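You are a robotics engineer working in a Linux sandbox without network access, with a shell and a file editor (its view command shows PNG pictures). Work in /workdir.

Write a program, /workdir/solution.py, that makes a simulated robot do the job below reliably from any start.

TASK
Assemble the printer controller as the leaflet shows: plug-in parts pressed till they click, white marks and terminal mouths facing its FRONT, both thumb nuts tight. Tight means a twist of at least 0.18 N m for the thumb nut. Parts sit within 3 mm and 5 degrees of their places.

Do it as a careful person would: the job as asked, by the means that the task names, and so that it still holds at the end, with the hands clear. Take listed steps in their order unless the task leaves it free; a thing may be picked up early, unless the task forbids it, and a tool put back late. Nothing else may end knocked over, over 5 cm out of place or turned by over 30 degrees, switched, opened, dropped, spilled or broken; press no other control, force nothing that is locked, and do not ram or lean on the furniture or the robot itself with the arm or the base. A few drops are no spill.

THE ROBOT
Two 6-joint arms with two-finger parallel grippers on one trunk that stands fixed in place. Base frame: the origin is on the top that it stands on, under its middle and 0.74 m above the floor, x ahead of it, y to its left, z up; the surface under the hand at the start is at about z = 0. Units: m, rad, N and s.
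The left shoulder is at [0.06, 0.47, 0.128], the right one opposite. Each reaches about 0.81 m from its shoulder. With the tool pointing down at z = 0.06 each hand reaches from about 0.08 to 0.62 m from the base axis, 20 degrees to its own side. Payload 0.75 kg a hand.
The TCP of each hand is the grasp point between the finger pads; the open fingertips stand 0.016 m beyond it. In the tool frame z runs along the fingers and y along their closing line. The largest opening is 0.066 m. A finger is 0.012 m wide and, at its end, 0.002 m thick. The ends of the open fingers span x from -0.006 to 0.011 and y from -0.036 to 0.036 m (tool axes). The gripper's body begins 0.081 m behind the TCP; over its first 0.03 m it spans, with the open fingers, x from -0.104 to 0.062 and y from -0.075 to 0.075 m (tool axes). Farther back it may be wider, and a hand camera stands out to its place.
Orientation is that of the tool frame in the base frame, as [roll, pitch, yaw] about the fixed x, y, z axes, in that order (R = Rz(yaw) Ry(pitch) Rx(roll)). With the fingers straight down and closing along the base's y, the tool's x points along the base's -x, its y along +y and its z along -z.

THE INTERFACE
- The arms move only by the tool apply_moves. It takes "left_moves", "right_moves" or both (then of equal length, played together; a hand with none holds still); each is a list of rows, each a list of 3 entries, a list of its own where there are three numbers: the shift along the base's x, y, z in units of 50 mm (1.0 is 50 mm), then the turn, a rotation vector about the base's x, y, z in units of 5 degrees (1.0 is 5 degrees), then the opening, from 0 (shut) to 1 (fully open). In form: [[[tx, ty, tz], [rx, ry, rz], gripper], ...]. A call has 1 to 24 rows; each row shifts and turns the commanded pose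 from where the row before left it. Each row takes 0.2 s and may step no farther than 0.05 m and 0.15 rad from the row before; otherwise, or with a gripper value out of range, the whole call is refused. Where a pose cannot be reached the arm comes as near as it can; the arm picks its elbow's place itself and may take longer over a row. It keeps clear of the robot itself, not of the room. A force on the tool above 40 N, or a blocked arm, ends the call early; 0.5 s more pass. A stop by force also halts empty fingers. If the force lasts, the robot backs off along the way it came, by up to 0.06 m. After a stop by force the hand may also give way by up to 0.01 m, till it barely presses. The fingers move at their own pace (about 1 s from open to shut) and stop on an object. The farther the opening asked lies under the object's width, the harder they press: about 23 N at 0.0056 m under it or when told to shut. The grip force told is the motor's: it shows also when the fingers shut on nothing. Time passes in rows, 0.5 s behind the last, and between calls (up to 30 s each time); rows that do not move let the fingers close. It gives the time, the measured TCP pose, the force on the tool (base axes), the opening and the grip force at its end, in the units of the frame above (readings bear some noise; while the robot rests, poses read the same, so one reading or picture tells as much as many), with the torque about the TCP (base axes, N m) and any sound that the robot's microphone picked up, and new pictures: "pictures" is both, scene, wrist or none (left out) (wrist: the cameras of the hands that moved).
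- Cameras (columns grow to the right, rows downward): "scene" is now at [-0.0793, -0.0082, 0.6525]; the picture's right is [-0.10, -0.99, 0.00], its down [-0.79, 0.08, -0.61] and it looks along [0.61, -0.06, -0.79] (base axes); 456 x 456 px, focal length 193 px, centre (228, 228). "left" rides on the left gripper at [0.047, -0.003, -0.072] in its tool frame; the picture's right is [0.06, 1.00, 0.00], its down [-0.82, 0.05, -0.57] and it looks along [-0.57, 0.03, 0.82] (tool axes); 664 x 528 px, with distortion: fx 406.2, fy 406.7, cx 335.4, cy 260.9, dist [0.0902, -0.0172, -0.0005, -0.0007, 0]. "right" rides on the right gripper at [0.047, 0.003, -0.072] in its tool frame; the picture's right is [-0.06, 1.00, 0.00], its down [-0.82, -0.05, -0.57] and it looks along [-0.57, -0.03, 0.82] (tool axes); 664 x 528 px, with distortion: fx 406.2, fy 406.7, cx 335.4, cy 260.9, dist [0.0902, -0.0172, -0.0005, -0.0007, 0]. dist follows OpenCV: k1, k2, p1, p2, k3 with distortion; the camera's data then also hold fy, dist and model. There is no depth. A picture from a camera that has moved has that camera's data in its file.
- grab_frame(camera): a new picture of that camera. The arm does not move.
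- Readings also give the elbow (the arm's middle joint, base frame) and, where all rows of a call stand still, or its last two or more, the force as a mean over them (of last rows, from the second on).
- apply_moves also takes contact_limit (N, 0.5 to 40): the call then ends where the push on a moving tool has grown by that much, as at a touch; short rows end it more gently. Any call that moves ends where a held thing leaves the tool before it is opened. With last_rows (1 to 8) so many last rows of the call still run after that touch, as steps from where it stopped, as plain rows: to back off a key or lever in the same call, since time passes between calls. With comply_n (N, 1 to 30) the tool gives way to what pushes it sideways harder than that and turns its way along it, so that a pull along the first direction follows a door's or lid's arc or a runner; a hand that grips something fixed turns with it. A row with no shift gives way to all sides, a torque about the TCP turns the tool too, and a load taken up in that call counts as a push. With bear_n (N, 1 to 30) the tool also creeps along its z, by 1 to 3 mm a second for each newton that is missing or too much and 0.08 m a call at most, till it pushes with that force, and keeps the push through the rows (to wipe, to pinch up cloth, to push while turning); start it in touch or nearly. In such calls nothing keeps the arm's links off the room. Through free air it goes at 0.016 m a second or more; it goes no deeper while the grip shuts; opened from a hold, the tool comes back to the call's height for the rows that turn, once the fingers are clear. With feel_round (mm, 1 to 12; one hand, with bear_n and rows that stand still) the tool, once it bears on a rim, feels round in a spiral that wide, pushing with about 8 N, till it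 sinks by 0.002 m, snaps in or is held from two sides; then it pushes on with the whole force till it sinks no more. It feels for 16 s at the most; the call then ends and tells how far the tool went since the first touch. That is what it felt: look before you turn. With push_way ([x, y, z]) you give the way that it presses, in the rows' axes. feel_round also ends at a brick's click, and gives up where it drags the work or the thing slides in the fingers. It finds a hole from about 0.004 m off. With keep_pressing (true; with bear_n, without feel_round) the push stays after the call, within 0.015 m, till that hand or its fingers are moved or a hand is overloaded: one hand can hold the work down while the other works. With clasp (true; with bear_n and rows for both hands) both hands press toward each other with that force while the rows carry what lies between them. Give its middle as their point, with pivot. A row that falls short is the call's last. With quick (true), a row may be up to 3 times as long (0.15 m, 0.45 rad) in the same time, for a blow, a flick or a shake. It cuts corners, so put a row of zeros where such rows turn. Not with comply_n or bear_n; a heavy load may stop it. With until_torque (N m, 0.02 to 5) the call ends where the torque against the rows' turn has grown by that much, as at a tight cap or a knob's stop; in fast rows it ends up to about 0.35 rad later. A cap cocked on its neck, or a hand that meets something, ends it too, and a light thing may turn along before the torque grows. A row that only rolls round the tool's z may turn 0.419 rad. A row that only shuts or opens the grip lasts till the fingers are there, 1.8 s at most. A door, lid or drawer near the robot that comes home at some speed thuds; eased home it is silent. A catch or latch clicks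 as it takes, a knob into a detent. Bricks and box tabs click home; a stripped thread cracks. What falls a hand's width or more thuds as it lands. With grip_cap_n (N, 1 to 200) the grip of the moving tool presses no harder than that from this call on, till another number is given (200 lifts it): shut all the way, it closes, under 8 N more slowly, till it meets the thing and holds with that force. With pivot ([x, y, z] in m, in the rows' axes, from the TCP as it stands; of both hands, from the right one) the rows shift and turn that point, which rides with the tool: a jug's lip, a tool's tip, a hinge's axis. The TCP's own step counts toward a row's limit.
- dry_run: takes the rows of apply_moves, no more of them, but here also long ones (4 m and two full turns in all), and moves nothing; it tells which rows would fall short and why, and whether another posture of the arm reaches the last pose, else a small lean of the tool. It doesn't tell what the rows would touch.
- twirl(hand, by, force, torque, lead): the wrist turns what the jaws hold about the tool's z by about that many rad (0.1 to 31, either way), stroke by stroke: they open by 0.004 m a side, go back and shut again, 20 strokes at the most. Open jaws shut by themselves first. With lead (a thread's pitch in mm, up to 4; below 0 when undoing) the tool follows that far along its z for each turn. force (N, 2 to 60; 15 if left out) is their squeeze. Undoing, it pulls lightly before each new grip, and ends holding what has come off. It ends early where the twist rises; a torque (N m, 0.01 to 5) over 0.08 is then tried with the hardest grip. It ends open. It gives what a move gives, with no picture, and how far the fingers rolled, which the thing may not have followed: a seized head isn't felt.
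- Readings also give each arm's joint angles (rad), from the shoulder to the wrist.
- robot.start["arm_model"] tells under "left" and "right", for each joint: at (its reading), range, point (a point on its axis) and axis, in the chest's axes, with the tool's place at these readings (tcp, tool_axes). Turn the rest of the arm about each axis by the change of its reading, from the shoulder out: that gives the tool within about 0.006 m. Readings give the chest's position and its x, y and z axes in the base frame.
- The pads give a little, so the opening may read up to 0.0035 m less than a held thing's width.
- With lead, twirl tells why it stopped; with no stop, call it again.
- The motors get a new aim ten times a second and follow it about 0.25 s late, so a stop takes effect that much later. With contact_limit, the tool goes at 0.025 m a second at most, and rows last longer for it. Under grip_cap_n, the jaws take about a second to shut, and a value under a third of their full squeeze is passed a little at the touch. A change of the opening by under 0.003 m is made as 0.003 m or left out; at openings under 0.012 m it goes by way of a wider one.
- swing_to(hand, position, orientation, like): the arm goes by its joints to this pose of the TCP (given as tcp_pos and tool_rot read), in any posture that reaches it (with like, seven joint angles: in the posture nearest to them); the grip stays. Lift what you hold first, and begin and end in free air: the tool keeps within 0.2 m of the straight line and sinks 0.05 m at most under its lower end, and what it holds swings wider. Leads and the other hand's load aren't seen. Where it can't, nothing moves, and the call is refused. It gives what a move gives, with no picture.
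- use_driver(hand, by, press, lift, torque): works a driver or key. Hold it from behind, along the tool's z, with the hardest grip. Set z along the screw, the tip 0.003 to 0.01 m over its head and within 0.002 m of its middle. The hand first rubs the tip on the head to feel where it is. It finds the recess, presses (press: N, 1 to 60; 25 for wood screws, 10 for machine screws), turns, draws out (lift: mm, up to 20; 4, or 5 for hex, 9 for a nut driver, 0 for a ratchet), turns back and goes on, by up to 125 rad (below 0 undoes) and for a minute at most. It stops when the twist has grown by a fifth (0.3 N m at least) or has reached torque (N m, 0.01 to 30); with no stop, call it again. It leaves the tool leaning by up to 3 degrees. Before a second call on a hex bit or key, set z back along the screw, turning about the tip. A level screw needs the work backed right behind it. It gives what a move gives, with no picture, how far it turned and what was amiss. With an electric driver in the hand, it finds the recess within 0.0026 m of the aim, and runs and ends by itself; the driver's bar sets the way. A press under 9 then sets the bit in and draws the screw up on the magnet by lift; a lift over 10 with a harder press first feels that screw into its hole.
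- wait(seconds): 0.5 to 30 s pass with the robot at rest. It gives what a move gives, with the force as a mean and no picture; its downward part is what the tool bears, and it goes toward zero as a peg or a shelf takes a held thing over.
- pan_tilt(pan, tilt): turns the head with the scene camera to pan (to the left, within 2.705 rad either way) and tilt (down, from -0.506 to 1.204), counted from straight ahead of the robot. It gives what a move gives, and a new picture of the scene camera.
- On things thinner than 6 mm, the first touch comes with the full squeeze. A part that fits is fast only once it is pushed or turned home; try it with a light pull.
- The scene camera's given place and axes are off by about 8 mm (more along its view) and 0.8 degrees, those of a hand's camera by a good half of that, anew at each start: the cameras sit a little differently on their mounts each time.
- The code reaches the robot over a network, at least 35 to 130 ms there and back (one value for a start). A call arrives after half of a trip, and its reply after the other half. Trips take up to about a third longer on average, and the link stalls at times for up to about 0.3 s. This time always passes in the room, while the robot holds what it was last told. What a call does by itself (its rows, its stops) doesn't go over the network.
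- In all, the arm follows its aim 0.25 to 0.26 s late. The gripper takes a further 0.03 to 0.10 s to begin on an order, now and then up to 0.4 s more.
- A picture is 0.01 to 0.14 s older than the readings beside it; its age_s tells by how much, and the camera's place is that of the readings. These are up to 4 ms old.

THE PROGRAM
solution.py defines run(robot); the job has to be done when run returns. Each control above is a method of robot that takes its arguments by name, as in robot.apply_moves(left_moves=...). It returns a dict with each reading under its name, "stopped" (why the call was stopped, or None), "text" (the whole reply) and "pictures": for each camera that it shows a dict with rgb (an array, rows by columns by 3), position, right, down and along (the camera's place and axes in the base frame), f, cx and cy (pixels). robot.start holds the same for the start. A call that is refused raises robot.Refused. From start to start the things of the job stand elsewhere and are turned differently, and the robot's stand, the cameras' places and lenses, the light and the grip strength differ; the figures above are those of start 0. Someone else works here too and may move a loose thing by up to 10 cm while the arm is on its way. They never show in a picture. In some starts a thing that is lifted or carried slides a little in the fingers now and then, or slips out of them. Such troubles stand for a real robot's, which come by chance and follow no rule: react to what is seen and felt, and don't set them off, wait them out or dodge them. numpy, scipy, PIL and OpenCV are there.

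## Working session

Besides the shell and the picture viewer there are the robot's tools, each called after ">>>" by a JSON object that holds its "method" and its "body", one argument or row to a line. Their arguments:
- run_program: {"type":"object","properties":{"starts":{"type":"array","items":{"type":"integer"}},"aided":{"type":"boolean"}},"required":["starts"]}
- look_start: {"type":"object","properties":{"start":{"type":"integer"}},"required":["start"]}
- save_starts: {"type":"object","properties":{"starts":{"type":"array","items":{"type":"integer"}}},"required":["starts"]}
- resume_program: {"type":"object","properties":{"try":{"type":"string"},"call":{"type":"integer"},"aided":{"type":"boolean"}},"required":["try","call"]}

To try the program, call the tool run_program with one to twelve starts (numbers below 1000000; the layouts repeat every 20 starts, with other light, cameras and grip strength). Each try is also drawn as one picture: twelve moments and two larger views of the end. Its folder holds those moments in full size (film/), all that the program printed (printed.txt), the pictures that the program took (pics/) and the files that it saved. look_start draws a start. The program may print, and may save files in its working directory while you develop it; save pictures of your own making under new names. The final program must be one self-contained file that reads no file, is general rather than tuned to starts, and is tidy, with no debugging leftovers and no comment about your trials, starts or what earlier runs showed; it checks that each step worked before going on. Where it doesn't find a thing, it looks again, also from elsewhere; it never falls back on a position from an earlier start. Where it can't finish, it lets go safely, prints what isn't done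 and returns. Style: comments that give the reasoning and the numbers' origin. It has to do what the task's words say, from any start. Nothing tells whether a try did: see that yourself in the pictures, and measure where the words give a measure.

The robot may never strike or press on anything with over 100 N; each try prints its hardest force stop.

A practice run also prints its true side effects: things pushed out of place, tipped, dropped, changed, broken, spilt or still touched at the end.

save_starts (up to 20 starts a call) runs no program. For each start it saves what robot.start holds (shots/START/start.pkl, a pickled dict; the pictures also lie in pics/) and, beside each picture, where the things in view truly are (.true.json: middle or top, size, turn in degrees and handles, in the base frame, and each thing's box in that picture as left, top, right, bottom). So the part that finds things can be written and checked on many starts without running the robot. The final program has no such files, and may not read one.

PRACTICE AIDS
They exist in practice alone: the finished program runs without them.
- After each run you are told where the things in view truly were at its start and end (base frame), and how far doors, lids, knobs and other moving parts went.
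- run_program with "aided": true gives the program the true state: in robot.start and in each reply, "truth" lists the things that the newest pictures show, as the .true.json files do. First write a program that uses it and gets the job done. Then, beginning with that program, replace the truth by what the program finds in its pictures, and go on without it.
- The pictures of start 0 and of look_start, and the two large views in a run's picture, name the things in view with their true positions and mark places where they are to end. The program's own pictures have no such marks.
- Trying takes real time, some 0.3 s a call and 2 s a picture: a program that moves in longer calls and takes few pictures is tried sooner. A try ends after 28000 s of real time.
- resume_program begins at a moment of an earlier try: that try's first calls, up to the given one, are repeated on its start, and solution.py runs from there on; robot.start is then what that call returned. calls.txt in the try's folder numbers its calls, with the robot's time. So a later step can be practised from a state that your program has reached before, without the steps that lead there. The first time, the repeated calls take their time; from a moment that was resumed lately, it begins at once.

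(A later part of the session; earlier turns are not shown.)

```bash
cd /workdir; wc -l src/*.py; cat src/m_job.py
```

```text
   129 src/a_math.py
   127 src/b_solid.py
    87 src/c_models.py
   238 src/d_view.py
    69 src/e_overview.py
   141 src/f_calibration.py
    84 src/g_room.py
   298 src/h_arm.py
   351 src/i_parts.py
   240 src/j_grasps.py
   236 src/k_bench.py
   636 src/m_job.py
  2636 total


# -------------------------------------------------------------------- job

class Seat:
    """A part's place: x, y and z in mm from the middle of the board's top.

    entry is how far above that the part first meets the socket's rim or the stud's end.
    """

    def __init__(self, kind, x, y, z, entry):
        self.kind, self.on_board, self.entry = kind, pose(p=np.array([x, y, z]) * MM), entry * MM


BOARD_ON_CHASSIS = pose(p=.016 * Z)
# In the leaflet's order. Within its step 4 the red fuse goes first: the blue one would be in the leaning hand's way.
SEATS = ([Seat(MAIN_BOARD, 0, 0, 0, 52)] + [Seat(DRIVER, *socket, 1.5, 5.5) for socket in DRIVER_SOCKETS]
         + [Seat(RED_FUSE, *RED_SOCKET, 1.5, 6), Seat(BLUE_FUSE, *BLUE_SOCKET, 1.5, 6), Seat(MODULE, *MODULE_SOCKET, 1.5, 5.5)]
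         + [Seat(TERMINAL, *socket, .8, 6.7) for socket in TERMINAL_SOCKETS]
         + [Seat(PILLAR, *stud, 0, 50) for stud in STUDS] + [Seat(FAN_BRIDGE, 0, 40, 34, 16)]
         + [Seat(NUT, *stud, 38, 12) for stud in STUDS])
LARGE = {MAIN_BOARD: "board", FAN_BRIDGE: "bridge"}
CATCH = 3 * MM      # a plug sinks freely into its socket till it is this far from home
TWIST = .25         # N m as read: the 0.18 asked for, 0.04 of the joint's friction and some to spare
STROKE = 2.8        # rad to either side, of the last joint's 3.05


def askew(height):
    """Poses of a plate that has slid down one stud, but is still this high on the other, or half as high."""
    return [pose(about(Y, side * up / (STUDS[1][0] * MM)), up * Z) for side in (-1, 1) for up in (height / 4, height / 2)]


class Job(Bench):
    """The assembly, seat by seat. Each move begins with a fresh look, so any of them can simply be done again."""

    def __init__(self, robot):
        super().__init__(robot)
        self.done, self.racks = [], {}
        self.move = None        # the move whose part is in the fingers
        self.focus = None       # the kind and the place last worked on: where to look after a mishap
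        # Of the seat now being filled:
        self.offered = False    # whether a part may be in it
        self.presses = 0        # full presses on its plug
        self.tight = False      # whether its nut has borne the full twist
        self.handled = []       # places where its parts were put down or gave trouble, and what that counts

    @property
    def snapped(self):
        return any(arm.snaps for arm in self.arms.values())

    # ---- seeing

    def place_of(self, seat):
        """Sockets are where the board has come to lie; the studs belong to the chassis."""
        board = self.mounted[0][1] if seat.kind in PLUGS else BOARD_ON_CHASSIS
        return self.places["chassis"] @ board @ seat.on_board

    def sight_seat(self, seat, shots):
        """The seat's pose as these pictures have it, which takes in the small errors of the arm that took them.

        The board has some play in the chassis, so only the one that bears the seat is fitted.
        """
        chassis, whole = self.places["chassis"], self.solid_of("chassis")
        leeway = (.005, .005, .001, .003, .003, .03)
        fit = Fit(whole, shots, chassis, (12, 8, 5, 3), leeway)
        trace("chassis", T=fit.T, T0=chassis, agreed=fit.agreed, count=fit.count)  #dev
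        if fit.count < 150:     # hidden by what the hand holds
            return self.place_of(seat)
        if fit.agreed < .35:
            raise Trouble("the chassis is not where it was")
        things = [CHASSIS] + [moved(kind.pieces, T) for kind, T in self.mounted]
        solid = Solid(things.pop(int(seat.kind in PLUGS)), 1.2, sum(things, []))
        fine = Fit(solid, shots, fit.T, (4, 3, 2), (.001, .001, .0004, .002, .002, .005))
        trace("chassis", T=fine.T, T0=fit.T, agreed=fine.agreed, count=fine.count)  #dev
        self.places["chassis"] = flat(*fit.T[:2, 3], KIT_TOP, yaw_of(fit.T))
        return (fine.T if fine.count > 100 and fine.agreed > .5 else fit.T) @ inv(self.places["chassis"]) @ self.place_of(seat)

    def choose(self, kind):
        """A loose part of this kind, freshly seen from near by; best the one last handled."""
        if kind in LARGE:
            return Part(kind, self.find_again(LARGE[kind]))
        searches = self.searches(kind)
        for _ in range(60):
            known = [part for part in self.parts if part.kind is kind]
            if known:
                part = max(known, key=lambda part: part.agreed + part.worth / 2 - part.tilt / 4 + self.urgency(part))
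                part = self.inspect(part.middle, kind)
                if part:
                    return part
            elif look := next(searches, None):
                try:
                    look()
                except Trouble as trouble:
                    print(f"a look is left out: {trouble}")
            else:
                break
        # It has to be somewhere: on something of its own colour, little but its edges speaks for it.
        likely = [part for _, _, part in self.hints if part.kind is kind and part.agreed > .55 and part.worth > .02]
        if not likely:
            raise Hopeless(f"no {kind.name} is to be found")
        return max(likely, key=lambda part: part.agreed)

    def on_board(self, part):
        return (abs(app(inv(self.places["chassis"]), part.middle)[:2]) < [.1, .066]).all()

    def urgency(self, part):
        """A part that lies on the board goes first, then one that was just put down; one that gave trouble goes last."""
        return 4 * self.on_board(part) + sum(worth for point, worth in self.handled if norm(point - part.middle) < .02)

    def see_held(self):
        """Look how the part sits in the fingers; returns the picture without the part's pixels."""
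        move = self.move
        arm, shot = move.arm, move.arm.look()
        if arm.width < move.width - 4 * MM:
            raise Trouble(f"the {move.kind.name} has slipped")
        if not move.compare(shot):
            raise Trouble(f"it is unclear how the {move.kind.name} sits in the fingers")
        shot.hide(move.kind.pieces, inv(arm.mount) @ move.held)
        arm.load = app(move.held, move.kind.skin)
        return shot

    # ---- taking and putting

    def backed_off(self, move, tool, by):
        """The tool pose drawn back along the fingers till their ends are this far short of the part."""
        points = app(move.held, move.kind.skin)
        return tool @ pose(p=(points[norm(points[:, :2]) < .025, 2].min() - TIP[2] - by) * Z)

    def grip(self, part, move):
        """Go to the part, look once more, since it may have been moved meanwhile, and close on it."""
        arm, kind = move.arm, move.kind
        self.make_way_for(arm)
        arm.set_opening(move.width + 2 * move.gap)
        arm.travel(self.room(), arm.joints_for(self.backed_off(move, move.start @ move.grasp, .02)))
        fit = Fit(kind.solid, [arm.look()], move.start, (6, 4, 3, 2), (.0007, .02))
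        trace("before", T=fit.T, T0=move.start, agreed=fit.agreed, count=fit.count)  #dev
        if fit.agreed < .35:
            raise Trouble(f"the {kind.name} is not where it was")
        tool = fit.T @ move.grasp
        near = self.backed_off(move, tool, .004)
        arm.slide_to(near, .006)
        arm.settle(near, up=3 * MM)
        for T in blend(near, tool, [.6, 1]):
            arm.slide_to(T, .004)
        arm.settle(tool, side=1.2 * MM, tries=5)
        arm.opening = 0
        shot = arm.look()
        miss = gap_between(inv(arm.tool) @ fit.T, move.held, TIP) * [1, 0, 1, 0, 1, 0]
        trace("gripped", width=arm.width, due=move.width, slip=miss)  #dev
        if not move.fits_fingers or norm(miss[:3]) > 5 * MM:
            self.let_go(move, move.gap)
            raise Trouble(f"the fingers missed the {kind.name}")
        move.held = nudge(move.held, miss, TIP)
        move.memorise(shot)
        arm.load, self.move = app(move.held, kind.skin), move
        self.parts = [other for other in self.parts if other is not part]
        self.absent = LARGE.get(kind)

    def let_go(self, move, gap):
        arm, tool = move.arm, move.arm.tool
        arm.relax()
        arm.set_opening(max(move.width, arm.width) + 2 * gap)
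        arm.load, self.move = np.zeros((0, 3)), None
        if abs(app(inv(tool), arm.tool[:3, 3])[1]) > gap / 2:
            # The freed arm has sprung aside, and a finger that rubs on the part would take it along.
            arm.settle(tool, side=MM, up=5 * MM, tries=5)
        arm.slide_to(self.backed_off(move, arm.tool, .006), .005)

    def best_end(self, ends, extra=0):
        """Of these poses of the part, the one that suits the hand best as it now holds it; None if none will do."""
        move = self.move
        tools = ends @ inv(move.held)
        cost = (hand_cost(self.room(), tools, np.full(len(ends), move.width), RELEASE_GAP) + reach_cost(move.arm, tools)
                + extra - .3 * (norm(gap_between(ends, move.end, move.end[:3, 3])[:, 3:]) < .1))
        return cost.argmin() if np.isfinite(cost.min()) else None

    def somewhere(self):
        """Where to put the held part down if it can't go where it was meant to."""
        move = self.move
        if move.kind in LARGE:
            ends = self.racks[LARGE[move.kind]] @ move.kind.alike
            return ends[self.best_end(ends) or 0]
        rests = [(release, 1 - tipping + tilt) for rest, tipping in move.kind.rests for release, tilt in move.kind.releases(rest, tipping)]
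        rests.append((move.kind.on_floor((move.arm.tool @ move.held)[:3, :3]), 3))
        rests.append((move.kind.on_floor(DOWN @ move.held[:3, :3]), 4))
        places = [flat(*spot, yaw) for spot in self.spots() for yaw in np.arange(12) * 30 * DEG]
        ends = np.array([place @ rest for place in places for rest, _ in rests])
        k = self.best_end(ends, np.tile([cost for _, cost in rests], len(places)))
        return move.start if k is None else ends[k]

    def set_down(self, end, watching=True):
        move = self.move
        arm = move.arm
        arm.travel(self.room(), arm.joints_for(shifted(end, .025 * Z) @ inv(move.held)))
        if watching:
            self.see_held()
            # Where a slide has brought the fingers too near the floor, the part may drop a little.
            ends = shifted(end, np.arange(4)[:, None] * MM * Z)
            k = self.best_end(ends, np.arange(4))
            if k is None:
                raise Trouble(f"the {move.kind.name} has turned in the fingers")
            end = ends[k]
        tool = end @ inv(move.held)
        arm.slide_to(shifted(tool, .006 * Z), .005)
        arm.settle(shifted(tool, .005 * Z), side=2 * MM, up=2 * MM)
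        arm.slide_to(shifted(tool, -MM * Z), .002)
        arm.settle(shifted(tool, -.5 * MM * Z), side=2 * MM, tries=3)
        self.let_go(move, GAPS[0])
        self.leave(move.kind, end)
        self.handled.append((app(end, move.kind.middle), 2))
        arm.withdraw(self.room())

    def leave(self, kind, T):
        """Note that a part now lies loose about here."""
        self.focus = kind, app(T, kind.middle)
        if kind in LARGE:
            self.places[LARGE[kind]], self.absent = T, None
        else:
            self.parts.append(Part(kind, T))

    # ---- seating

    def line_up(self, seat):
        """Bring the part just over its seat, looking at both on the way down; returns the part's pose when seated."""
        move, place = self.move, self.place_of(seat)
        arm, turn = move.arm, None
        # The first look is from above the studs' ends, in case the chassis has been moved.
        for height in (max(.056 - seat.on_board[2, 3], seat.entry + .012), seat.entry + .004, seat.entry + .004):
            held, k = move.held, self.best_end(shifted(place, 2 * MM * Z) @ move.kind.turns)
            if k is None:
                raise Trouble(f"the {move.kind.name} cannot be seated as it is held")
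            first, turn, move.end = turn is None, move.kind.turns[k], place @ move.kind.turns[k]
            tools = shifted(move.end, np.linspace(height, seat.entry + .004, 8)[:, None] * Z) @ inv(held)
            tool = tools[arm.usable(arm.joints_for(tools), -.1).argmax()]
            if norm(tool[:3, 3] - arm.tool[:3, 3]) > .005 or first:
                arm.travel(self.room(), arm.joints_for(tool))
            if not first:
                arm.settle(tool, held[:3, 3], up=1.5 * MM)
            seen = self.sight_seat(seat, [self.see_held()])
            shift, place = norm(seen[:3, 3] - place[:3, 3]), seen
            if not first and move.held is held and shift < 2 * MM:
                break
        return place @ turn

    def enter(self, seat, aside):
        """Lower the part into its socket or onto its stud, aiming this far aside; whether it went in."""
        move = self.move
        arm, move.end = move.arm, shifted(self.line_up(seat), aside)
        tool = shifted(move.end, (seat.entry + .002) * Z) @ inv(move.held)
        arm.settle(tool, app(move.held @ inv(move.end), move.foot), side=.4 * MM, tries=10)
        self.note("hover")  #dev
        self.offered = True
        arm.slide_to(shifted(tool, -.006 * Z), .002)
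        self.note("lowered")  #dev
        if seat.kind is NUT:
            arm.slide_to(shifted(tool, -.009 * Z), .002)
            arm.push(2)
            self.note("borne")  #dev
            return move.offset[2] < seat.entry - 3 * MM
        # On the rim it would stay at the entry, but for the hand's give of about 0.1 mm a newton.
        inside = seat.entry - (1.7 * MM if seat.kind in PLUGS else 3.5 * MM)
        if move.offset[2] > inside - MM or seat.kind in FUSES:
            arm.bear(5, rows=6)
            self.note("borne")  #dev
            move.rests_at(seat.entry)
        # A fuse shows too little between the fingers for its height alone to be trusted.
        if (move.offset[2] > inside or seat.kind in FUSES) and not arm.snaps and seat.kind is not MAIN_BOARD:
            touch = move.offset[2]
            caught = arm.bear(5, feel_round=2.5)
            self.note("borne")  #dev
            if seat.kind in PLUGS and (caught or move.offset[2] < touch - .8 * MM):
                move.rests_at(CATCH)
            # Beside its socket a plug sinks, too, but by the whole height of the rim.
            if seat.kind in PLUGS and not arm.snaps and move.offset[2] < touch - 6.2 * MM:
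                return False
        if seat.kind in PLUGS:
            return arm.snaps or -1.5 * MM < move.offset[2] < inside and norm(move.offset[:2]) < 5.5 * MM
        if move.offset[2] < inside and seat.kind in LARGE:      # with only one hole on its stud it has turned in the fingers
            self.see_held()
            if angle((arm.tool @ move.held)[:3, 2], Z) > 4 * DEG:
< truncated lines 295-355 >
...soon wander off it."""
        arm = self.move.arm
        return arm.width > self.move.width - 3.5 * MM and norm((arm.tool - since)[:2, 3]) < 4 * MM

    def tighten(self):
        """Go on in small steps and read the twist after each, as with a torque wrench; whether it was reached."""
        arm = self.move.arm
        start, twists = arm.tool, []
        while len(twists) < 14 and arm.q[5] < STROKE + .15 and self.stays_on_nut(start):
            arm.roll(.04)
            twists.append(arm.twist)
            trace("twist", twist=arm.twist, q=arm.q[5], lag=arm.slack[5], width=arm.width, off=(arm.tool - start)[:3, 3])  #dev
            # Single readings scatter by 0.03 N m.
            if len(twists) > 2 and np.mean(twists[-3:]) > TWIST:
                return True
        return False

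    def over_nut(self, axis, height):
        """The tool upright on this axis and turned as it now is, with the fingers' ends this high above the bridge."""
        tool = self.move.arm.tool
        return pose(turn_onto(tool[:3, 2], -Z) @ tool[:3, :3], axis + (TIP[2] + height) * Z)

    def screw_down(self):
        """Turn the nut, stroke by stroke, till it bears the twist. It takes about six turns.

        The last joint alone does it, nearly a turn a stroke: the robot's own twirl lets the soft arm wander off the nut.
        """
        move = self.move
        arm, axis, turned = move.arm, move.end[:3, 3].copy(), 0
        for _ in range(14):
            if turned < 2 * np.pi:      # till the thread has surely taken
                arm.push(2)
            grips = [arm.tool]
            while arm.q[5] < STROKE - .1:
                before = arm.q[5]
                snug = arm.roll(min(STROKE - before, .7), .14, until_torque=.16)
                turned += arm.q[5] - before
                if not self.stays_on_nut(grips[-1]):
                    break
                grips.append(arm.tool)
                if snug:
                    self.tight = self.tighten()
                    if self.tight:
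                        return
                    break
            # The soft arm yields to the shut fingers, so each grip tells where the nut lies along its closing line.
            across = np.array(grips)[:, :2, 1]
            misses = np.sum(across * (np.array(grips)[:, :2, 3] - axis[:2]), 1)
            axis[:2] += np.linalg.solve(across.T @ across + .5 * np.eye(2), across.T @ misses)
            trace("stroke", turned=turned, axis=axis - move.end[:3, 3], grips=len(grips), misses=misses)  #dev
            arm.set_opening(move.width + .02)
            arm.hang_free()
            arm.settle(self.over_nut(axis, .012), side=2.5 * MM, up=4 * MM)
            if app(arm.tool, TIP)[2] < axis[2] + 4 * MM:
                raise Trouble("the fingers do not come clear of the fan bridge")
            arm.roll(-STROKE - arm.q[5])
            arm.hang_free()
            # The fingers' ends go level with the knob's lower part.
            arm.settle(self.over_nut(axis, .007) @ pose(p=-NUT_AXIS), up=2 * MM, tries=6)
            arm.set_opening(0)
            self.note("regripped")  #dev
            if not move.fits_fingers:
                raise Trouble("the fingers missed the thumb nut")

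    # ---- checking

    def sight_in_seat(self, seat):
        """The part that is in the seat or stands in its mouth, and the seat's pose as the same pictures have it."""
        kind, nominal = seat.kind, self.place_of(seat)
        self.parts = [part for part in self.parts if norm(part.middle - app(nominal, kind.middle)) > .012]
        leans = pose(rot(grid(*[np.arange(-2, 3) * 7 * DEG] * 2, [0])))
        tries = [shifted(lean, CATCH * .7 * Z) for lean in leans[::1 if kind in FUSES else 12]] if kind in PLUGS else []
        tries += [pose(p=lift * Z) for lift in (0, CATCH, seat.entry)]
        if kind in LARGE:
            tries += [inv(nominal) @ self.places[LARGE[kind]]] + askew(seat.entry)
        if kind in (DRIVER, MODULE) and not self.snapped:       # back to front, a keyed plug stops short
            tries += [T @ HALF_TURN for T in tries]
        shots = []
        for _ in range(2):
            shots = self.close_shots(app(nominal, kind.middle), 2, .2 if kind in LARGE else .14, shots,
                                     [(kind.pieces, shifted(nominal, CATCH * Z))])
            clear = [copy.copy(shot) for shot in shots]
            for shot in clear:
                shot.hide(kind.pieces, inv(shot.T) @ nominal, 5)
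            place = self.sight_seat(seat, clear)
            fit = max((Fit(kind.solid, shots, place @ T, (6, 4, 3, 2), (.001, .001, .002, .07, .07, .04), place[:3, 3]) for T in tries),
                      key=lambda fit: fit.merit)
            part = Part(kind, fit.T, agreed=fit.agreed)
            if kind is TERMINAL and not self.snapped and mouths_ahead(fit.T, shots) < 0:
                part.T = fit.T @ HALF_TURN
            # An empty socket of the part's colour also fits its edges, but lacks the colour above the rim.
            colour = np.mean([e.merit(kind, fit.T[None, :3, :3], part.middle[None]) for e in self.evidence(shots)]) if kind in PLUGS else 0
            trace("result", T=inv(place) @ part.T, agreed=fit.agreed, off=app(inv(place), part.middle) - kind.middle, colour=colour)  #dev
            if fit.agreed > .47 and colour > -5:
                return part, place
            if colour < -20:
                break
        return None, place

    def check(self, seat):
        """Look at the seat. If its part is home, note that; if it only stands there, return it to be taken again."""
        kind, (part, place) = seat.kind, self.sight_in_seat(seat)
        if part is None:
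            self.offered, self.absent = False, None
            raise Trouble(f"the {kind.name} is not in its seat")
        off, lean = app(inv(place), part.middle) - kind.middle, kind.apart(part.T, place)
        # The pictures are good to about 2 mm in height and 5 degrees; a plug's snap is the surer sign.
        if kind in PLUGS:
            home = self.snapped and off[2] < CATCH and lean < 12 * DEG or self.presses > 3 and off[2] < MM and lean < 4 * DEG
        else:
            home = off[2] < 2 * MM and lean < 4 * DEG and (kind is not NUT or self.tight)
        if not home or norm(off[:2]) > 2.5 * MM:
            if kind in LARGE:
                self.leave(kind, part.T)
            else:
                self.parts.append(part)
            return part
        T = inv(place) @ flat(*part.T[:2, 3], place[2, 3], yaw_of(part.T)) if kind in LARGE else np.eye(4)
        self.mounted.append((kind, inv(self.places["chassis"]) @ self.place_of(seat) @ T))
        self.places.pop(LARGE.get(kind), None)
        self.absent = None
        self.done.append(seat)

    # ---- the steps

    def stands_in(self, part, seat):
        place = self.place_of(seat)
        off = app(inv(place), part.middle) - part.kind.middle
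        return norm(off[:2]) < 4 * MM and off[2] < seat.entry - .5 * MM and part.kind.apart(part.T, place) < 25 * DEG

    def advance(self, seat, part, doubt):
        """Make one move of this part toward its seat."""
        kind = seat.kind
        self.focus, started = (kind, part.middle), kind in PLUGS + [NUT] and self.stands_in(part, seat)
        move = plan_move(list(self.arms.values()), self.room([part, LARGE.get(kind)]), part, self.place_of(seat),
                         [] if started else self.spots(), doubt)
        if move is None:
            raise Trouble(f"there is no way to take the {kind.name}")
        trace("move", name=kind.name, cost=move.cost, side=move.arm.side, start=move.start, end=move.end, grasp=move.grasp, final=move.final, gap=move.gap, width=move.width, tilt=part.tilt)  #dev
        arm = move.arm
        self.offered = move.docked = started
        if not started:
            self.left.snaps = self.right.snaps = 0
        if kind is NUT and move.final:
            self.park(arm)      # it is to roll without a wobble
        if kind is MAIN_BOARD:
            # It will hide the chassis, so the empty hand looks first, from the very posture in which it will bring it.
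            self.make_way_for(arm)
            arm.travel(self.room(), arm.joints_for(shifted(move.end, (seat.entry + .004) * Z) @ move.grasp), 8)
            self.sight_seat(seat, [arm.look()])
        self.grip(part, move)
        if not started:
            lying = arm.tool
            arm.slide_to(shifted(lying, .02 * Z), .005)
            # Friction takes up to 16 mm of that. Pulling on would lift the chassis.
            if arm.tool[2, 3] < lying[2, 3] + 2.5 * MM and self.on_board(part):
                move.docked = True
                raise Trouble(f"the {kind.name} is caught")
            arm.withdraw(self.room())
            self.see_held()
            if not move.final:
                return self.set_down(move.end)
            self.insert(seat)
        elif kind is NUT:
            self.screw_down()
        else:
            arm.slide_to(self.turned_about_foot(rotvec(turn_onto((arm.tool @ move.held)[:3, 2], Z))), .002)
            self.note("righted")  #dev
            self.press()
        self.leave_seat()
        if kind is NUT:     # the twist may have turned the chassis a little
            self.find_again("chassis")

    def leave_seat(self):
        move = self.move
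        if move.kind in LARGE:
            self.leave(move.kind, move.arm.tool @ move.held)
        self.focus = move.kind, app(move.arm.tool @ move.held, move.kind.middle)
        self.let_go(move, RELEASE_GAP)
        move.arm.withdraw(Room([(move.kind.pieces, shifted(move.end, CATCH * Z))], self.room()))

    def get_clear(self):
        """Take the hands up, with what they hold unless it has gone or is in its seat."""
        move = self.move
        if move and move.docked:
            self.leave_seat()
        elif move and move.arm.width < min(move.width - 4 * MM, 2 * MM) + MM:
            move.arm.load, self.move = np.zeros((0, 3)), None
            self.leave(move.kind, flat(*(move.arm.tool @ move.held)[:2, 3], move.start[2, 3], yaw_of(move.arm.tool @ move.held)))
        for arm in self.arms.values():
            try:
                arm.withdraw(self.room())
            except Trouble as trouble:
                if len(arm.load) and "reach" not in str(trouble):
                    move.docked = True      # it is caught on something, and is let go next time
                raise

    def level_board(self):
        """A plug that jams in its socket's mouth takes the board up with it. If that sticks on the studs, push it down."""
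        board = self.mounted[0][1]
        level, pieces = self.places["chassis"] @ board, sum((moved(kind.pieces, inv(board) @ T) for kind, T in self.mounted), [])
        shots, solid = self.close_shots(level[:3, 3], 2, .26, unlisted=[(pieces, shifted(level, .04 * Z))]), Solid(pieces, 2)
        # It may also have risen at the front, turning about its rear edge.
        tries = [nudge(T, np.r_[0, 0, 0, tilt * X], .062 * Y) for T in [np.eye(4)] + askew(SEATS[0].entry) for tilt in (0, -10 * DEG)]
        fit = max((Fit(solid, shots, level @ T, (12, 8, 5, 3, 2), (.005, .05)) for T in tries), key=lambda fit: fit.merit)
        trace("level", tilt=angle(fit.T[:3, 2], Z) / DEG, agreed=fit.agreed)  #dev
        if fit.agreed < .5 or angle(fit.T[:3, 2], Z) < 3 * DEG:
            return
        arm, room = shots[0].arm, Room([(pieces, fit.T)], self.room())
        yaw, lean = grid(np.arange(12) * 30 * DEG, np.array([0, 15, 30]) * DEG).T
        tools = pose(about(Z, yaw) @ about(Y, lean) @ DOWN, app(fit.T, HEAT_SINK_TOP) + .008 * Z) @ pose(p=-TIP)
        cost = hand_cost(room, tools, np.zeros(len(tools))) + reach_cost(arm, tools)
        if np.isfinite(cost.min()):
            arm.set_opening(0)
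            arm.travel(room, arm.joints_for(tools[cost.argmin()]))
            arm.bear(8, rows=20)
            arm.relax()
            arm.withdraw(room)

    def put_away(self):
        self.offered = False
        self.make_way_for(self.move.arm)
        self.move.compare(self.move.arm.look())
        self.set_down(self.somewhere(), False)

    def recover(self):
        """After a mishap: get clear, empty the hand, and look again at all that may have changed."""
        self.get_clear()
        if SEATS[0] in self.done and all(kind is not FAN_BRIDGE for kind, _ in self.mounted):
            self.level_board()
        self.find_again("chassis")
        if self.move:
            self.put_away()
        elif self.focus and self.focus[0] not in LARGE and not self.offered:
            self.handled.append((self.focus[1], -.5))
            self.look_round(self.focus[1])

    def fill(self, seat):
        self.offered, self.presses, self.tight, self.handled = False, 0, False, []
        troubled = False
        for attempt in range(20):
            try:
                if troubled:
                    self.recover()
                    troubled = False
                part = self.check(seat) if self.offered else None
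                if seat in self.done:
                    return
                # Three moves are the most that a part usually needs.
                self.advance(seat, part or self.choose(seat.kind), .3 * max(attempt - 2, 0))
            except (Trouble, self.robot.Refused) as trouble:
                print(f"{seat.kind.name}: {trouble}")
                trace("trouble", text=str(trouble))  #dev
                troubled = True
        raise Hopeless(f"the {seat.kind.name} could not be seated")

    def prepare(self):
        for _ in range(3):
            try:
                self.look_over()
                shots = self.calibrate()
                self.find_again("chassis")
                self.racks = dict(self.places)
                return self.survey(*self.USUAL, shots=[shot for shot in shots if shot.arm is self.right])
            except (Trouble, self.robot.Refused) as trouble:
                print(f"looking round: {trouble}")
                trace("trouble", text=str(trouble))  #dev
        raise Hopeless("the kit could not be made out")

    def finish(self):
        """Leave the hands empty and clear."""
        for _ in range(3):
            try:
                self.get_clear()
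                if self.move:
                    self.put_away()
                for arm in self.arms.values():
                    self.park(arm)
                return
            except (Trouble, self.robot.Refused) as trouble:
                print(f"clearing the hands: {trouble}")


def run(robot):
    job = Job(robot)
    try:
        job.prepare()
        for seat in SEATS:
            job.fill(seat)
    except Hopeless as reason:
        print(f"Given up: {reason}.")
    finally:
        if job.leaflet is not None:
            job.finish()
        missing = [seat.kind.name for seat in SEATS if seat not in job.done]
        print("Not done: " + ", ".join(missing) if missing else "The controller is assembled.")
```

```bash
cd /workdir; cat src/h_arm.py; cat dev/mk.py dev/ck.py dev/x4.py dev/lint.py
```

```text
# ------------------------------------------------------------------- arms

class Trouble(Exception):
    """A step did not work; it may be tried again."""


class Hopeless(Exception):
    """A step did not work in any of the ways tried."""


def read_pose(reply, side):
    return pose(Rotation.from_euler("xyz", reply[side + "_tool_rot"]).as_matrix(), reply[side + "_tcp_pos"])


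def read_joints(reply, side):
    """The joint angles that fit both the angles read (to 0.5 mrad) and the pose read (0.07 mm, 0.8 mrad)."""
    mirror = [-1, 1, 1, -1, 1, -1] if side == "left" else 1
    q, T = np.delete(reply[side + "_joint angles"], 2) * mirror, read_pose(reply, side)
    trust = np.repeat([.5 / .07, .5 / .8], 3)
    J, now = jacobian(side, q) * trust[:, None], fk(side, q)
    return q + np.linalg.solve(J.T @ J + np.eye(6), J.T @ (gap_between(T, now, now[:3, 3]) * trust))


def within_limits(q, spare):
    return ((q > Q_LOW + spare) & (q < Q_HIGH - spare)).all(-1)


PARKED = {side: ik(side, pose(DOWN, (.3, SHOULDER[side][1], .25))) for side in SHOULDER}


class Arm(Kinematics):
    """One arm, moved joint by joint.

    Each joint is a spring with friction: it stays where it is until its command
    leads it by more than its band. So the commands run one band ahead of the
    wanted path, and slack tracks how far each command now leads its joint.
    """
    OPEN = .066
    STIFFNESS = .6      # N for each mm that the command lies below the hand
    LOW = .05           # a travelling hand stays above any small part, seen or not

    def __init__(self, robot, side):
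        super().__init__(side, inv(read_pose(robot.start, side)) @ given_pose(robot.start["pictures"][side]))
        self.robot, self.slack, self.aimed = robot, np.zeros(6), None
        self.opening, self.load, self.snaps = self.OPEN, np.zeros((0, 3)), 0
        self.barred = np.full((1, 5), 9.)      # postures that the robot would not go to
        self.note(robot.start)

    def note(self, reply):
        self.reply, self.q = reply, read_joints(reply, self.side)
        self.width = reply[self.side + "_grip_width"]
        self.snaps += any(line.startswith("heard") and ("snap" in line or "click" in line) for line in reply["text"].splitlines())
        return reply

    @property
    def tool(self):
        return self.tool_at(self.q)

    @property
    def twist(self):
        """The torque against a clockwise roll of the tool, as seen from behind it."""
        return -read_pose(self.reply, self.side)[:3, 2] @ self.reply[self.side + "_ft_torque"]

    def from_barred(self, q):
        return norm(q[..., None, :5] - self.barred).min(-1)

    def usable(self, q, spare=0.):
        return within_limits(q, spare) & (self.from_barred(q) > .15)

    def skin(self):
        """Points on the hand and on what it holds, in the tool frame."""
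        return np.vstack([hand_skin(max(self.width, self.opening)), self.load])

    def reach_out(self, q):
        return norm((fk(self.side, q)[..., :3, 3] - SHOULDER[self.side])[..., :2])

    def against_sag(self, q):
        """The command under which the arm, free of friction, hangs at these angles."""
        return q - np.multiply.outer(self.reach_out(q), [0, .04, 0, 0, 0, 0]) - [0, 0, .009, 0, 0, 0]

    def send(self, aims, rest=0, **options):
        """Command these joint angles, one a row; rest rows stand still after them. Returns why it stopped, if it did.

        Rows are steps from the robot's last command. Its orientation is known
        exactly, as the sum of all rows: a roll about any other axis would wobble.
        """
        orders = self.against_sag(np.vstack([self.q + self.slack, aims]))
        T = fk(self.side, orders[0])
        if self.aimed is not None:
            orders += ik(self.side, pose(self.aimed, T[:3, 3] + HAND * (self.aimed[:, 2] - T[:3, 2]))) - orders[0]
        poses = [fk(self.side, orders[0])]
        for T in fk(self.side, orders[1:]):
            gap = gap_between(T, poses[-1], poses[-1][:3, 3])
            only_roll = norm(gap[:3]) < 1e-6 and angle(T[:3, 2], poses[-1][:3, 2]) < 1e-6
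            parts = int(max(norm(gap[:3]) / .048, norm(gap[3:]) / (.4 if only_roll else .145))) + 1
            poses += list(blend(poses[-1], T, np.arange(1, parts + 1) / parts))
        poses += poses[-1:] * rest
        rows = [[((B[:3, 3] - A[:3, 3]) / .05).tolist(), (rotvec(B[:3, :3] @ A[:3, :3].T) / (5 * DEG)).tolist(),
                 float(self.opening / self.OPEN)] for A, B in zip(poses, poses[1:])]
        for call in np.array_split(np.arange(len(rows)), (len(rows) - 1) // 24 + 1):
            reply = self.note(self.robot.apply_moves(**{self.side + "_moves": [rows[k] for k in call]}, **options))
            trace("send", side=self.side, aim=aims[-1], q=self.q, reply=reply["text"], stopped=reply["stopped"])  #dev
            if reply["stopped"] or "out of reach" in reply["text"]:
                # The robot now commands the pose that it has got to, and the hand barely presses.
                self.aimed, self.slack = fk(self.side, self.q)[:3, :3], np.zeros(6)
                return reply["stopped"] or "out of reach"
        self.aimed, self.slack = poses[-1][:3, :3], aims[-1] - self.q
        return None

    @property
    def band(self):
        """As measured with slow ramps; the shoulder's grows with the load on it."""
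        return np.array([1.8, 20 * self.reach_out(self.q), 4.5, 1.2, 1.5, 2.5]) * .9e-3

    def follow(self, path, rest=1):
        """Go along a path of joint angles through free air."""
        aims, lead, before, last = [], self.slack, self.q, self.q
        for q in path:
            # Full lead is given to a joint that is to move by more than its jitter.
            moving = ramp(abs(q - last), .0004, .0016)
            lead = lead + moving * (np.sign(q - last) * self.band - lead)
            last = np.where(moving > 0, q, last)
            aims.append(q + lead)
        stop = self.send(aims, rest)
        if stop == "out of reach":
            self.barred = np.vstack([self.barred, path[min(norm(path - self.q).argmin() + 1, len(path) - 1)][:5]])
        if stop:
            raise Trouble(f"the {self.side} arm was stopped: {stop}")
        # A joint that has just slid lies at the edge of its band, whatever was reckoned.
        slid = abs(self.q - before)
        self.slack += (lead - self.slack) * (.5 * ramp(slid, .001, .003) + .3 * ramp(slid, .01, .05))
        self.hang_free()

    def hang_free(self):
        """Note that the hand touches nothing: then no command can lead its joint by more than the band."""
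        self.slack = np.clip(self.slack, -self.band, self.band)

    def line_to(self, T, pace=.012):
        """Joint angles along the straight way to a tool pose, pace m to a row and slowing at the end."""
        gap = gap_between(T, self.tool, self.tool[:3, 3])
        rows = int(max(norm(gap[:3]) / pace, norm(gap[3:]) / (8 * pace)) * 1.3) + 1
        return self.joints_for(blend(self.tool, T, np.sin(np.arange(1, rows + 1) / rows * np.pi / 2)))

    def slide_to(self, T, pace=.012, rest=1):
        self.follow(self.line_to(T, pace), rest)

    def settle(self, T, point=.012 * Z, side=.8 * MM, up=1.2 * MM, tries=8):
        """Correct the joints until a point of the tool is where T has it, within so much sideways and up or down."""
        trust = .003 / np.array([.1 * MM, .1 * MM, .4 * MM, .005, .005, .005])
        owed = np.zeros(6)      # asked of the joints, but not done
        for _ in range(tries):
            gap = gap_between(T, self.tool, app(self.tool, point))
            trace("settle", miss=gap, t=self.reply["clock"])  #dev
            if norm(gap[:2]) < side and abs(gap[2]) < up and norm(gap[3:]) < DEG:
                return
            J = jacobian(self.side, self.q + self.errors[:6], point)
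            # Friction accounts for 8 mm at most, upward for thrice that. Beyond it the hand leans on something.
            lead = J[:3] @ owed
            if norm(lead / [1, 1, 3 if lead[2] > 0 else 1]) > .008:
                trace("blocked", owed=lead, gap=gap)  #dev
                return self.relax()
            J = J * trust[:, None]
            goal = self.q + .6 * np.linalg.solve(J.T @ J + np.eye(6), J.T @ (gap * trust))
            self.follow(goal[None])
            owed += goal - self.q

    def bear(self, force, rows=5, to=None, **options):
        """Press straight down with this force, if need be while moving to another tool pose; whether that was stopped."""
        step = 0 if to is None else self.joints_for(to) - self.q
        stop = self.send([self.q + self.slack + step] * rows, bear_n=force, push_way=[0, 0, -1], **options)
        if not stop:
            self.slack = self.lead_down(force)
        return stop

    def relax(self):
        """Cease to press, sideways too, lest the hand spring aside when it comes free.

        Bearing and feeling shift the robot's command unseen. A stop, here at the least touch, puts it back on the hand.
        """
        if not self.reply.get("stopped"):
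            down = self.joints_for(shifted(self.tool, -2 * MM * Z)) - self.q
            self.send(self.q + self.slack + np.arange(1, 5)[:, None] * down, contact_limit=.5)

    def lead_down(self, force):
        """By how much the commands lead the joints when the hand presses down with this force."""
        down = self.joints_for(shifted(self.tool, -MM * Z)) - self.q
        return np.clip(down / .0005, -1, 1) * self.band + down * force / self.STIFFNESS

    def push(self, force):
        """Press down lightly; unlike with bear, the command stays known."""
        self.send([self.q + self.lead_down(force)], 1)

    def roll(self, by, pace=.35, **options):
        """Turn the last joint alone, pace rad to a row; whether that was stopped."""
        turns = np.linspace(0, by, int(abs(by) / pace) + 2)[1:]
        return self.send(self.q + self.slack + turns[:, None] * np.eye(6)[5], 1, **options)

    def park(self, room):
        """Go out of the way; a swing on the spot then makes the robot's command known exactly."""
        self.travel(room, PARKED[self.side])
        T = fk(self.side, self.against_sag(PARKED[self.side]))
        self.note(self.robot.swing_to(hand=self.side, position=T[:3, 3].tolist(), like=list(self.reply[self.side + "_joint angles"]),
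                                      orientation=Rotation.from_matrix(T[:3, :3]).as_euler("xyz").tolist()))
        self.aimed, self.slack = T[:3, :3], PARKED[self.side] - self.q
        self.hang_free()

    @property
    def parked(self):
        return abs(self.q - PARKED[self.side]).max() < .1

    def withdraw(self, room):
        """Rise till the hand, were it open, and its load have room all round."""
        tools = shifted(self.tool, np.arange(0, .12, .008)[:, None] * Z)
        tools = tools[:1 + np.cumprod(within_limits(self.joints_for(tools[1:]), -.25)).sum()]
        points = app(tools, np.vstack([hand_skin(self.OPEN), self.skin()]))
        enough = room.clear(points, 8, 10) & (points[..., 2].min(1) > self.LOW)
        if not enough[0] and len(tools) > 1:
            self.slide_to(tools[enough.argmax() or -1], .008)

    def set_opening(self, opening):
        self.opening = min(opening, self.OPEN)
        self.send([self.q + self.slack])

    def look(self):
        self.send([self.q + self.slack], pictures="wrist")
        return Shot(self, self.reply["pictures"][self.side], self.q, self.width)

    def route(self, room, goal, margin):
        """A clear path to these joint angles: the straight one, else arched over things, else bent at random."""
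        skin, rng = self.skin(), np.random.default_rng(0)
        ends = self.tool_at(np.array([self.q, goal]))
        low, high = (pick([self.q, goal, limit], 0) for pick, limit in ((np.min, Q_LOW), (np.max, Q_HIGH)))
        arch = np.array([0, -1, 0, 0, 1, 0])
        detours = [size * arch for size in (0, .08, .16, .25, .4)] + [
            size * (rng.normal(size=6) * [.6, .5, .7, .3, .5, 1] + .5 * arch) for size in np.linspace(.2, 1, 150)]

        def path(detour, count):
            t = np.linspace(0, 1, count + 1)[1:, None]
            t = np.clip(t - np.sin(2 * np.pi * t) / (4 * np.pi), 0, 1)      # gentle start and stop
            across = np.clip((t - .5) * (1 + .4 * detour.any()) + .5, 0, 1)
            return np.clip(self.q + across * (goal - self.q) + np.minimum(1, 2.5 * np.sin(np.pi * t)) * detour, low, high)

        for detour in detours:
            way = np.vstack([ends[:1], self.tool_at(path(detour, 24))])
            turn = norm(rotvec(way[1:, :3, :3] @ inv(way[:-1])[:, :3, :3])).sum()
            rows = int(max(norm(np.diff(way[:, :3, 3], axis=0)).sum() / .03, turn / .11)) + 3
            if self.from_barred(path(detour, 3 * rows)).min() < min(.15, .95 * self.from_barred(self.q)):
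                continue
            tools = self.tool_at(path(detour, 3 * rows))
            # Close to either end the hand may be as near to things as it is there.
            points, away = app(tools, skin), norm(tools[:, None, :3, 3] - ends[:, :3, 3])
            floor = np.minimum(self.LOW, (app(ends, skin)[..., 2].min(1) + away / 2 - .002).min(1))
            allowed = np.clip(2 ** np.floor(np.log2(away.min(1) / MM / 2 + 1)), 1, margin).astype(int)
            if (points[..., 2].min(1) > floor).all() and all(
                    room.clear(points[allowed == m], m, m - .7).all() for m in np.unique(allowed)[::-1].tolist()):
                return path(detour, rows)
        return self.route(room, goal, margin // 2) if margin > 4 else None

    def travel(self, room, goal, margin=16):
        """Go to these joint angles; where the robot balks at a posture on the way, by another route."""
        for left in (2, 1, 0):
            path, known = self.route(room, goal, margin), len(self.barred)
            if path is None:
                raise Trouble(f"no clear way for the {self.side} arm")
            try:
                return self.follow(path)
            except Trouble:
                trace("balked", q=self.q, goal=goal, text=self.reply["text"])  #dev
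                if len(self.barred) == known or not left or not self.usable(goal, -.1):
                    raise

    def look_from(self, room, postures, margin):
        """Pictures from these postures, the nearest first; those that cannot be got to are left out."""
        postures, shots = list(postures), []
        while postures:
            try:
                self.travel(room, postures.pop(self.effort(np.array(postures)).argmin()), margin)
                shots.append(self.look())
            except Trouble as trouble:
                print(f"a look is left out: {trouble}")
        return shots

    def viewpoints(self, room, targets, distance, margin=16, seed=0):
        """Reachable, clear joint angles that show each target beyond the fingertips, and their cameras."""
        rng, n = np.random.default_rng(seed), len(targets)
        R = (about(Z, rng.uniform(-np.pi, np.pi, n)) @ about(X, rng.uniform(-20, 20, n) * DEG)
             @ about(Y, rng.uniform(-15, 35, n) * DEG) @ DOWN)
        ahead = app(self.mount, np.multiply.outer(distance, unit(np.array([0, -.25, 1]))))
        q = self.joints_for(pose(R, targets - (R @ ahead[..., None])[..., 0]))
        q = q[self.usable(q, .05)]
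        points = app(self.tool_at(q), hand_skin(self.OPEN)[::3])
        q = q[room.clear(points, margin, 1.5 * margin) & (points[..., 2].min(1) > self.LOW)]
        return q, self.camera_at(q)

    def effort(self, q):
        return abs((q - self.q) * [1.5, 1.5, 1, .7, .7, .5]).max(-1)
"mk.py [exp.py]: solution.py = src + recording (+ experiment);  mk.py final: without the dev lines"
import glob,sys
s=''.join(open(f).read() for f in sorted(glob.glob('/workdir/src/*.py')))
if sys.argv[1:]==['final']: s=''.join(l for l in s.splitlines(True) if not l.rstrip().endswith('#dev'))
else:
    s="import os,sys; os.environ['OMP_NUM_THREADS']=os.environ['OPENBLAS_NUM_THREADS']='1'; sys.path.insert(0,'/workdir/dev')\nimport rec as _rec\ntrace=_rec.trace\n"+s
    for f in sys.argv[1:]: s+='\n\n'+open('/workdir/dev/'+f).read()
    s+='\n\n_run=run\ndef run(robot): cv2.setNumThreads(1); _run(_rec.Rec(robot))\n'
open('/workdir/solution.py','w').write(s); compile(s,'s','exec'); print(len(s.splitlines()),'lines')
import pickle,glob,traceback
ALL=KINDS+[MAIN_BOARD,FAN_BRIDGE]
def checkpoint(b):
    r=b.robot.wait(seconds=.5)
    for a in b.arms.values(): a.note(r)
    d=dict(arms={h:(a.given_mount,a.errors,a.white,a.slack,a.opening,a.aimed) for h,a in b.arms.items()},racks=b.racks,places=b.places,leaflet=b.leaflet,glances=b.glances,
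      parts=[(ALL.index(p.kind),p.T,p.merit,p.agreed,p.lead) for p in b.parts],mounted=[(ALL.index(k),T) for k,T in b.mounted],done=[SEATS.index(s) for s in b.done],key=np.r_[r['left_tcp_pos'],r['right_tcp_pos'],r['clock']*1e-4])
    os.makedirs('/workdir/dev/ckpt',exist_ok=True); pickle.dump(d,open('/workdir/dev/ckpt/%d_%d.pkl'%(os.getpid(),r['clock']*10),'wb')); trace('ckpt',done=len(b.done),clock=r['clock'],**{k:d[k] for k in('arms','places','leaflet','parts','mounted')})
def restore(robot):
    r=robot.start
    if r['clock']<1: return None
    key=np.r_[r['left_tcp_pos'],r['right_tcp_pos'],r['clock']*1e-4]; d=min((pickle.load(open(f,'rb')) for f in glob.glob('/workdir/dev/ckpt/*.pkl')),key=lambda d:norm(d['key']-key)); print('restored',norm(d['key']-key))
    r['pictures']={h:dict(right=X,down=Y,along=Z,position=0*X) for h in SHOULDER}; b=Job(robot)
    for h,(m,e,w,s,o,*R) in d['arms'].items(): a=b.arms[h]; a.aimed=R[0] if R else None; a.given_mount,a.white,a.slack,a.opening=m,w,s,o; a.set_errors(e)
    b.racks=d.get('racks',dict(d['places'])); b.places,b.leaflet,b.glances,b.hints=d['places'],d['leaflet'],d['glances'],[]; b.parts=[Part(ALL[p[0]],*p[1:4]) for p in d['parts']]; b.mounted=[(ALL[k],T) for k,T in d['mounted']]; b.done=[SEATS[k] for k in d['done']]
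    trace('ckpt',done=len(b.done),clock=r['clock'],**{k:d[k] for k in('arms','places','leaflet','parts','mounted')}); return b
class Cap(BaseException): pass
def layout(robot):
    d=[norm(np.array(pickle.load(open('/workdir/dev/tcps.pkl','rb'))[k])-robot.start['left_tcp_pos']) for k in range(20)]; return int(np.argmin(d))
def practise(robot,which,stop=True,cap=4500,each=1e9):
    b=restore(robot); robot.cap=(robot.start['clock']+cap,Cap)
    try:
        if b is None: b=Job(robot); b.prepare(); checkpoint(b)
        for k in which:
            seat=SEATS[k]
            if seat in b.done: continue
            trace('seat',k=k,name=seat.kind.name)
            def choose(kind,t0=robot.clock):
                if robot.clock>t0+each: raise Hopeless('too long')
                return Job.choose(b,kind)
            def check(seat,t0=robot.clock):
                if robot.clock>t0+each+100: raise Hopeless('too long')
                return Job.check(b,seat)
            b.choose,b.check=choose,check
            try: b.fill(seat)
            except Hopeless as e:
                print(k,e); trace('trouble',text='HOPELESS %s'%e)
                if stop or k==0: return
                b.recover()
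            checkpoint(b)
        b.finish()
    except Cap: print('capped'); trace('trouble',text='CAPPED')
    except Exception as e:
        print(traceback.format_exc()[-900:]); trace('trouble',text=traceback.format_exc()[-900:])
def run(robot):
    practise(robot,range(18),True,4600,1000)
"undefined globals and unused top-level names / methods in solution.py"
import ast,builtins,symtable,re
s=open('/workdir/solution.py').read(); top=symtable.symtable(s,'s','exec'); defined={x.get_name() for x in top.get_symbols() if x.is_assigned() or x.is_imported() or x.is_namespace()}|set(dir(builtins))
def walk(t):
    for x in t.get_symbols():
        if x.is_referenced() and x.is_global() and x.get_name() not in defined: print('undefined',x.get_name(),'in',t.get_name())
        if t.get_type()=='function' and x.is_local() and not x.is_referenced() and not x.is_parameter() and x.get_name()!='_' and not any(x.get_name() in [y.get_name() for y in c.get_symbols()] for c in t.get_children()): print('unused local',x.get_name(),'in',t.get_name())
    for c in t.get_children(): walk(c)
walk(top)
T=ast.parse(s); names=[n.name for n in ast.walk(T) if isinstance(n,(ast.FunctionDef,ast.ClassDef))]+[x.get_name() for x in top.get_symbols() if x.is_assigned()]
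for n in set(names):
    if len(re.findall(r'\b%s\b'%n,s))<2 and not n.startswith('__'): print('unused',n)
stored={n.attr for n in ast.walk(T) if isinstance(n,ast.Attribute) and isinstance(n.ctx,ast.Store)}|set(names)|{t.id for n in ast.walk(T) if isinstance(n,ast.Name) and isinstance(n.ctx,ast.Store) for t in [n]}
for n in ast.walk(T):
    if isinstance(n,ast.Attribute) and isinstance(n.value,ast.Name) and n.value.id in('self','arm','move','kind','part','seat','fit','room','shot') and n.attr not in stored: print('attr?',n.value.id,n.attr,n.lineno)
```

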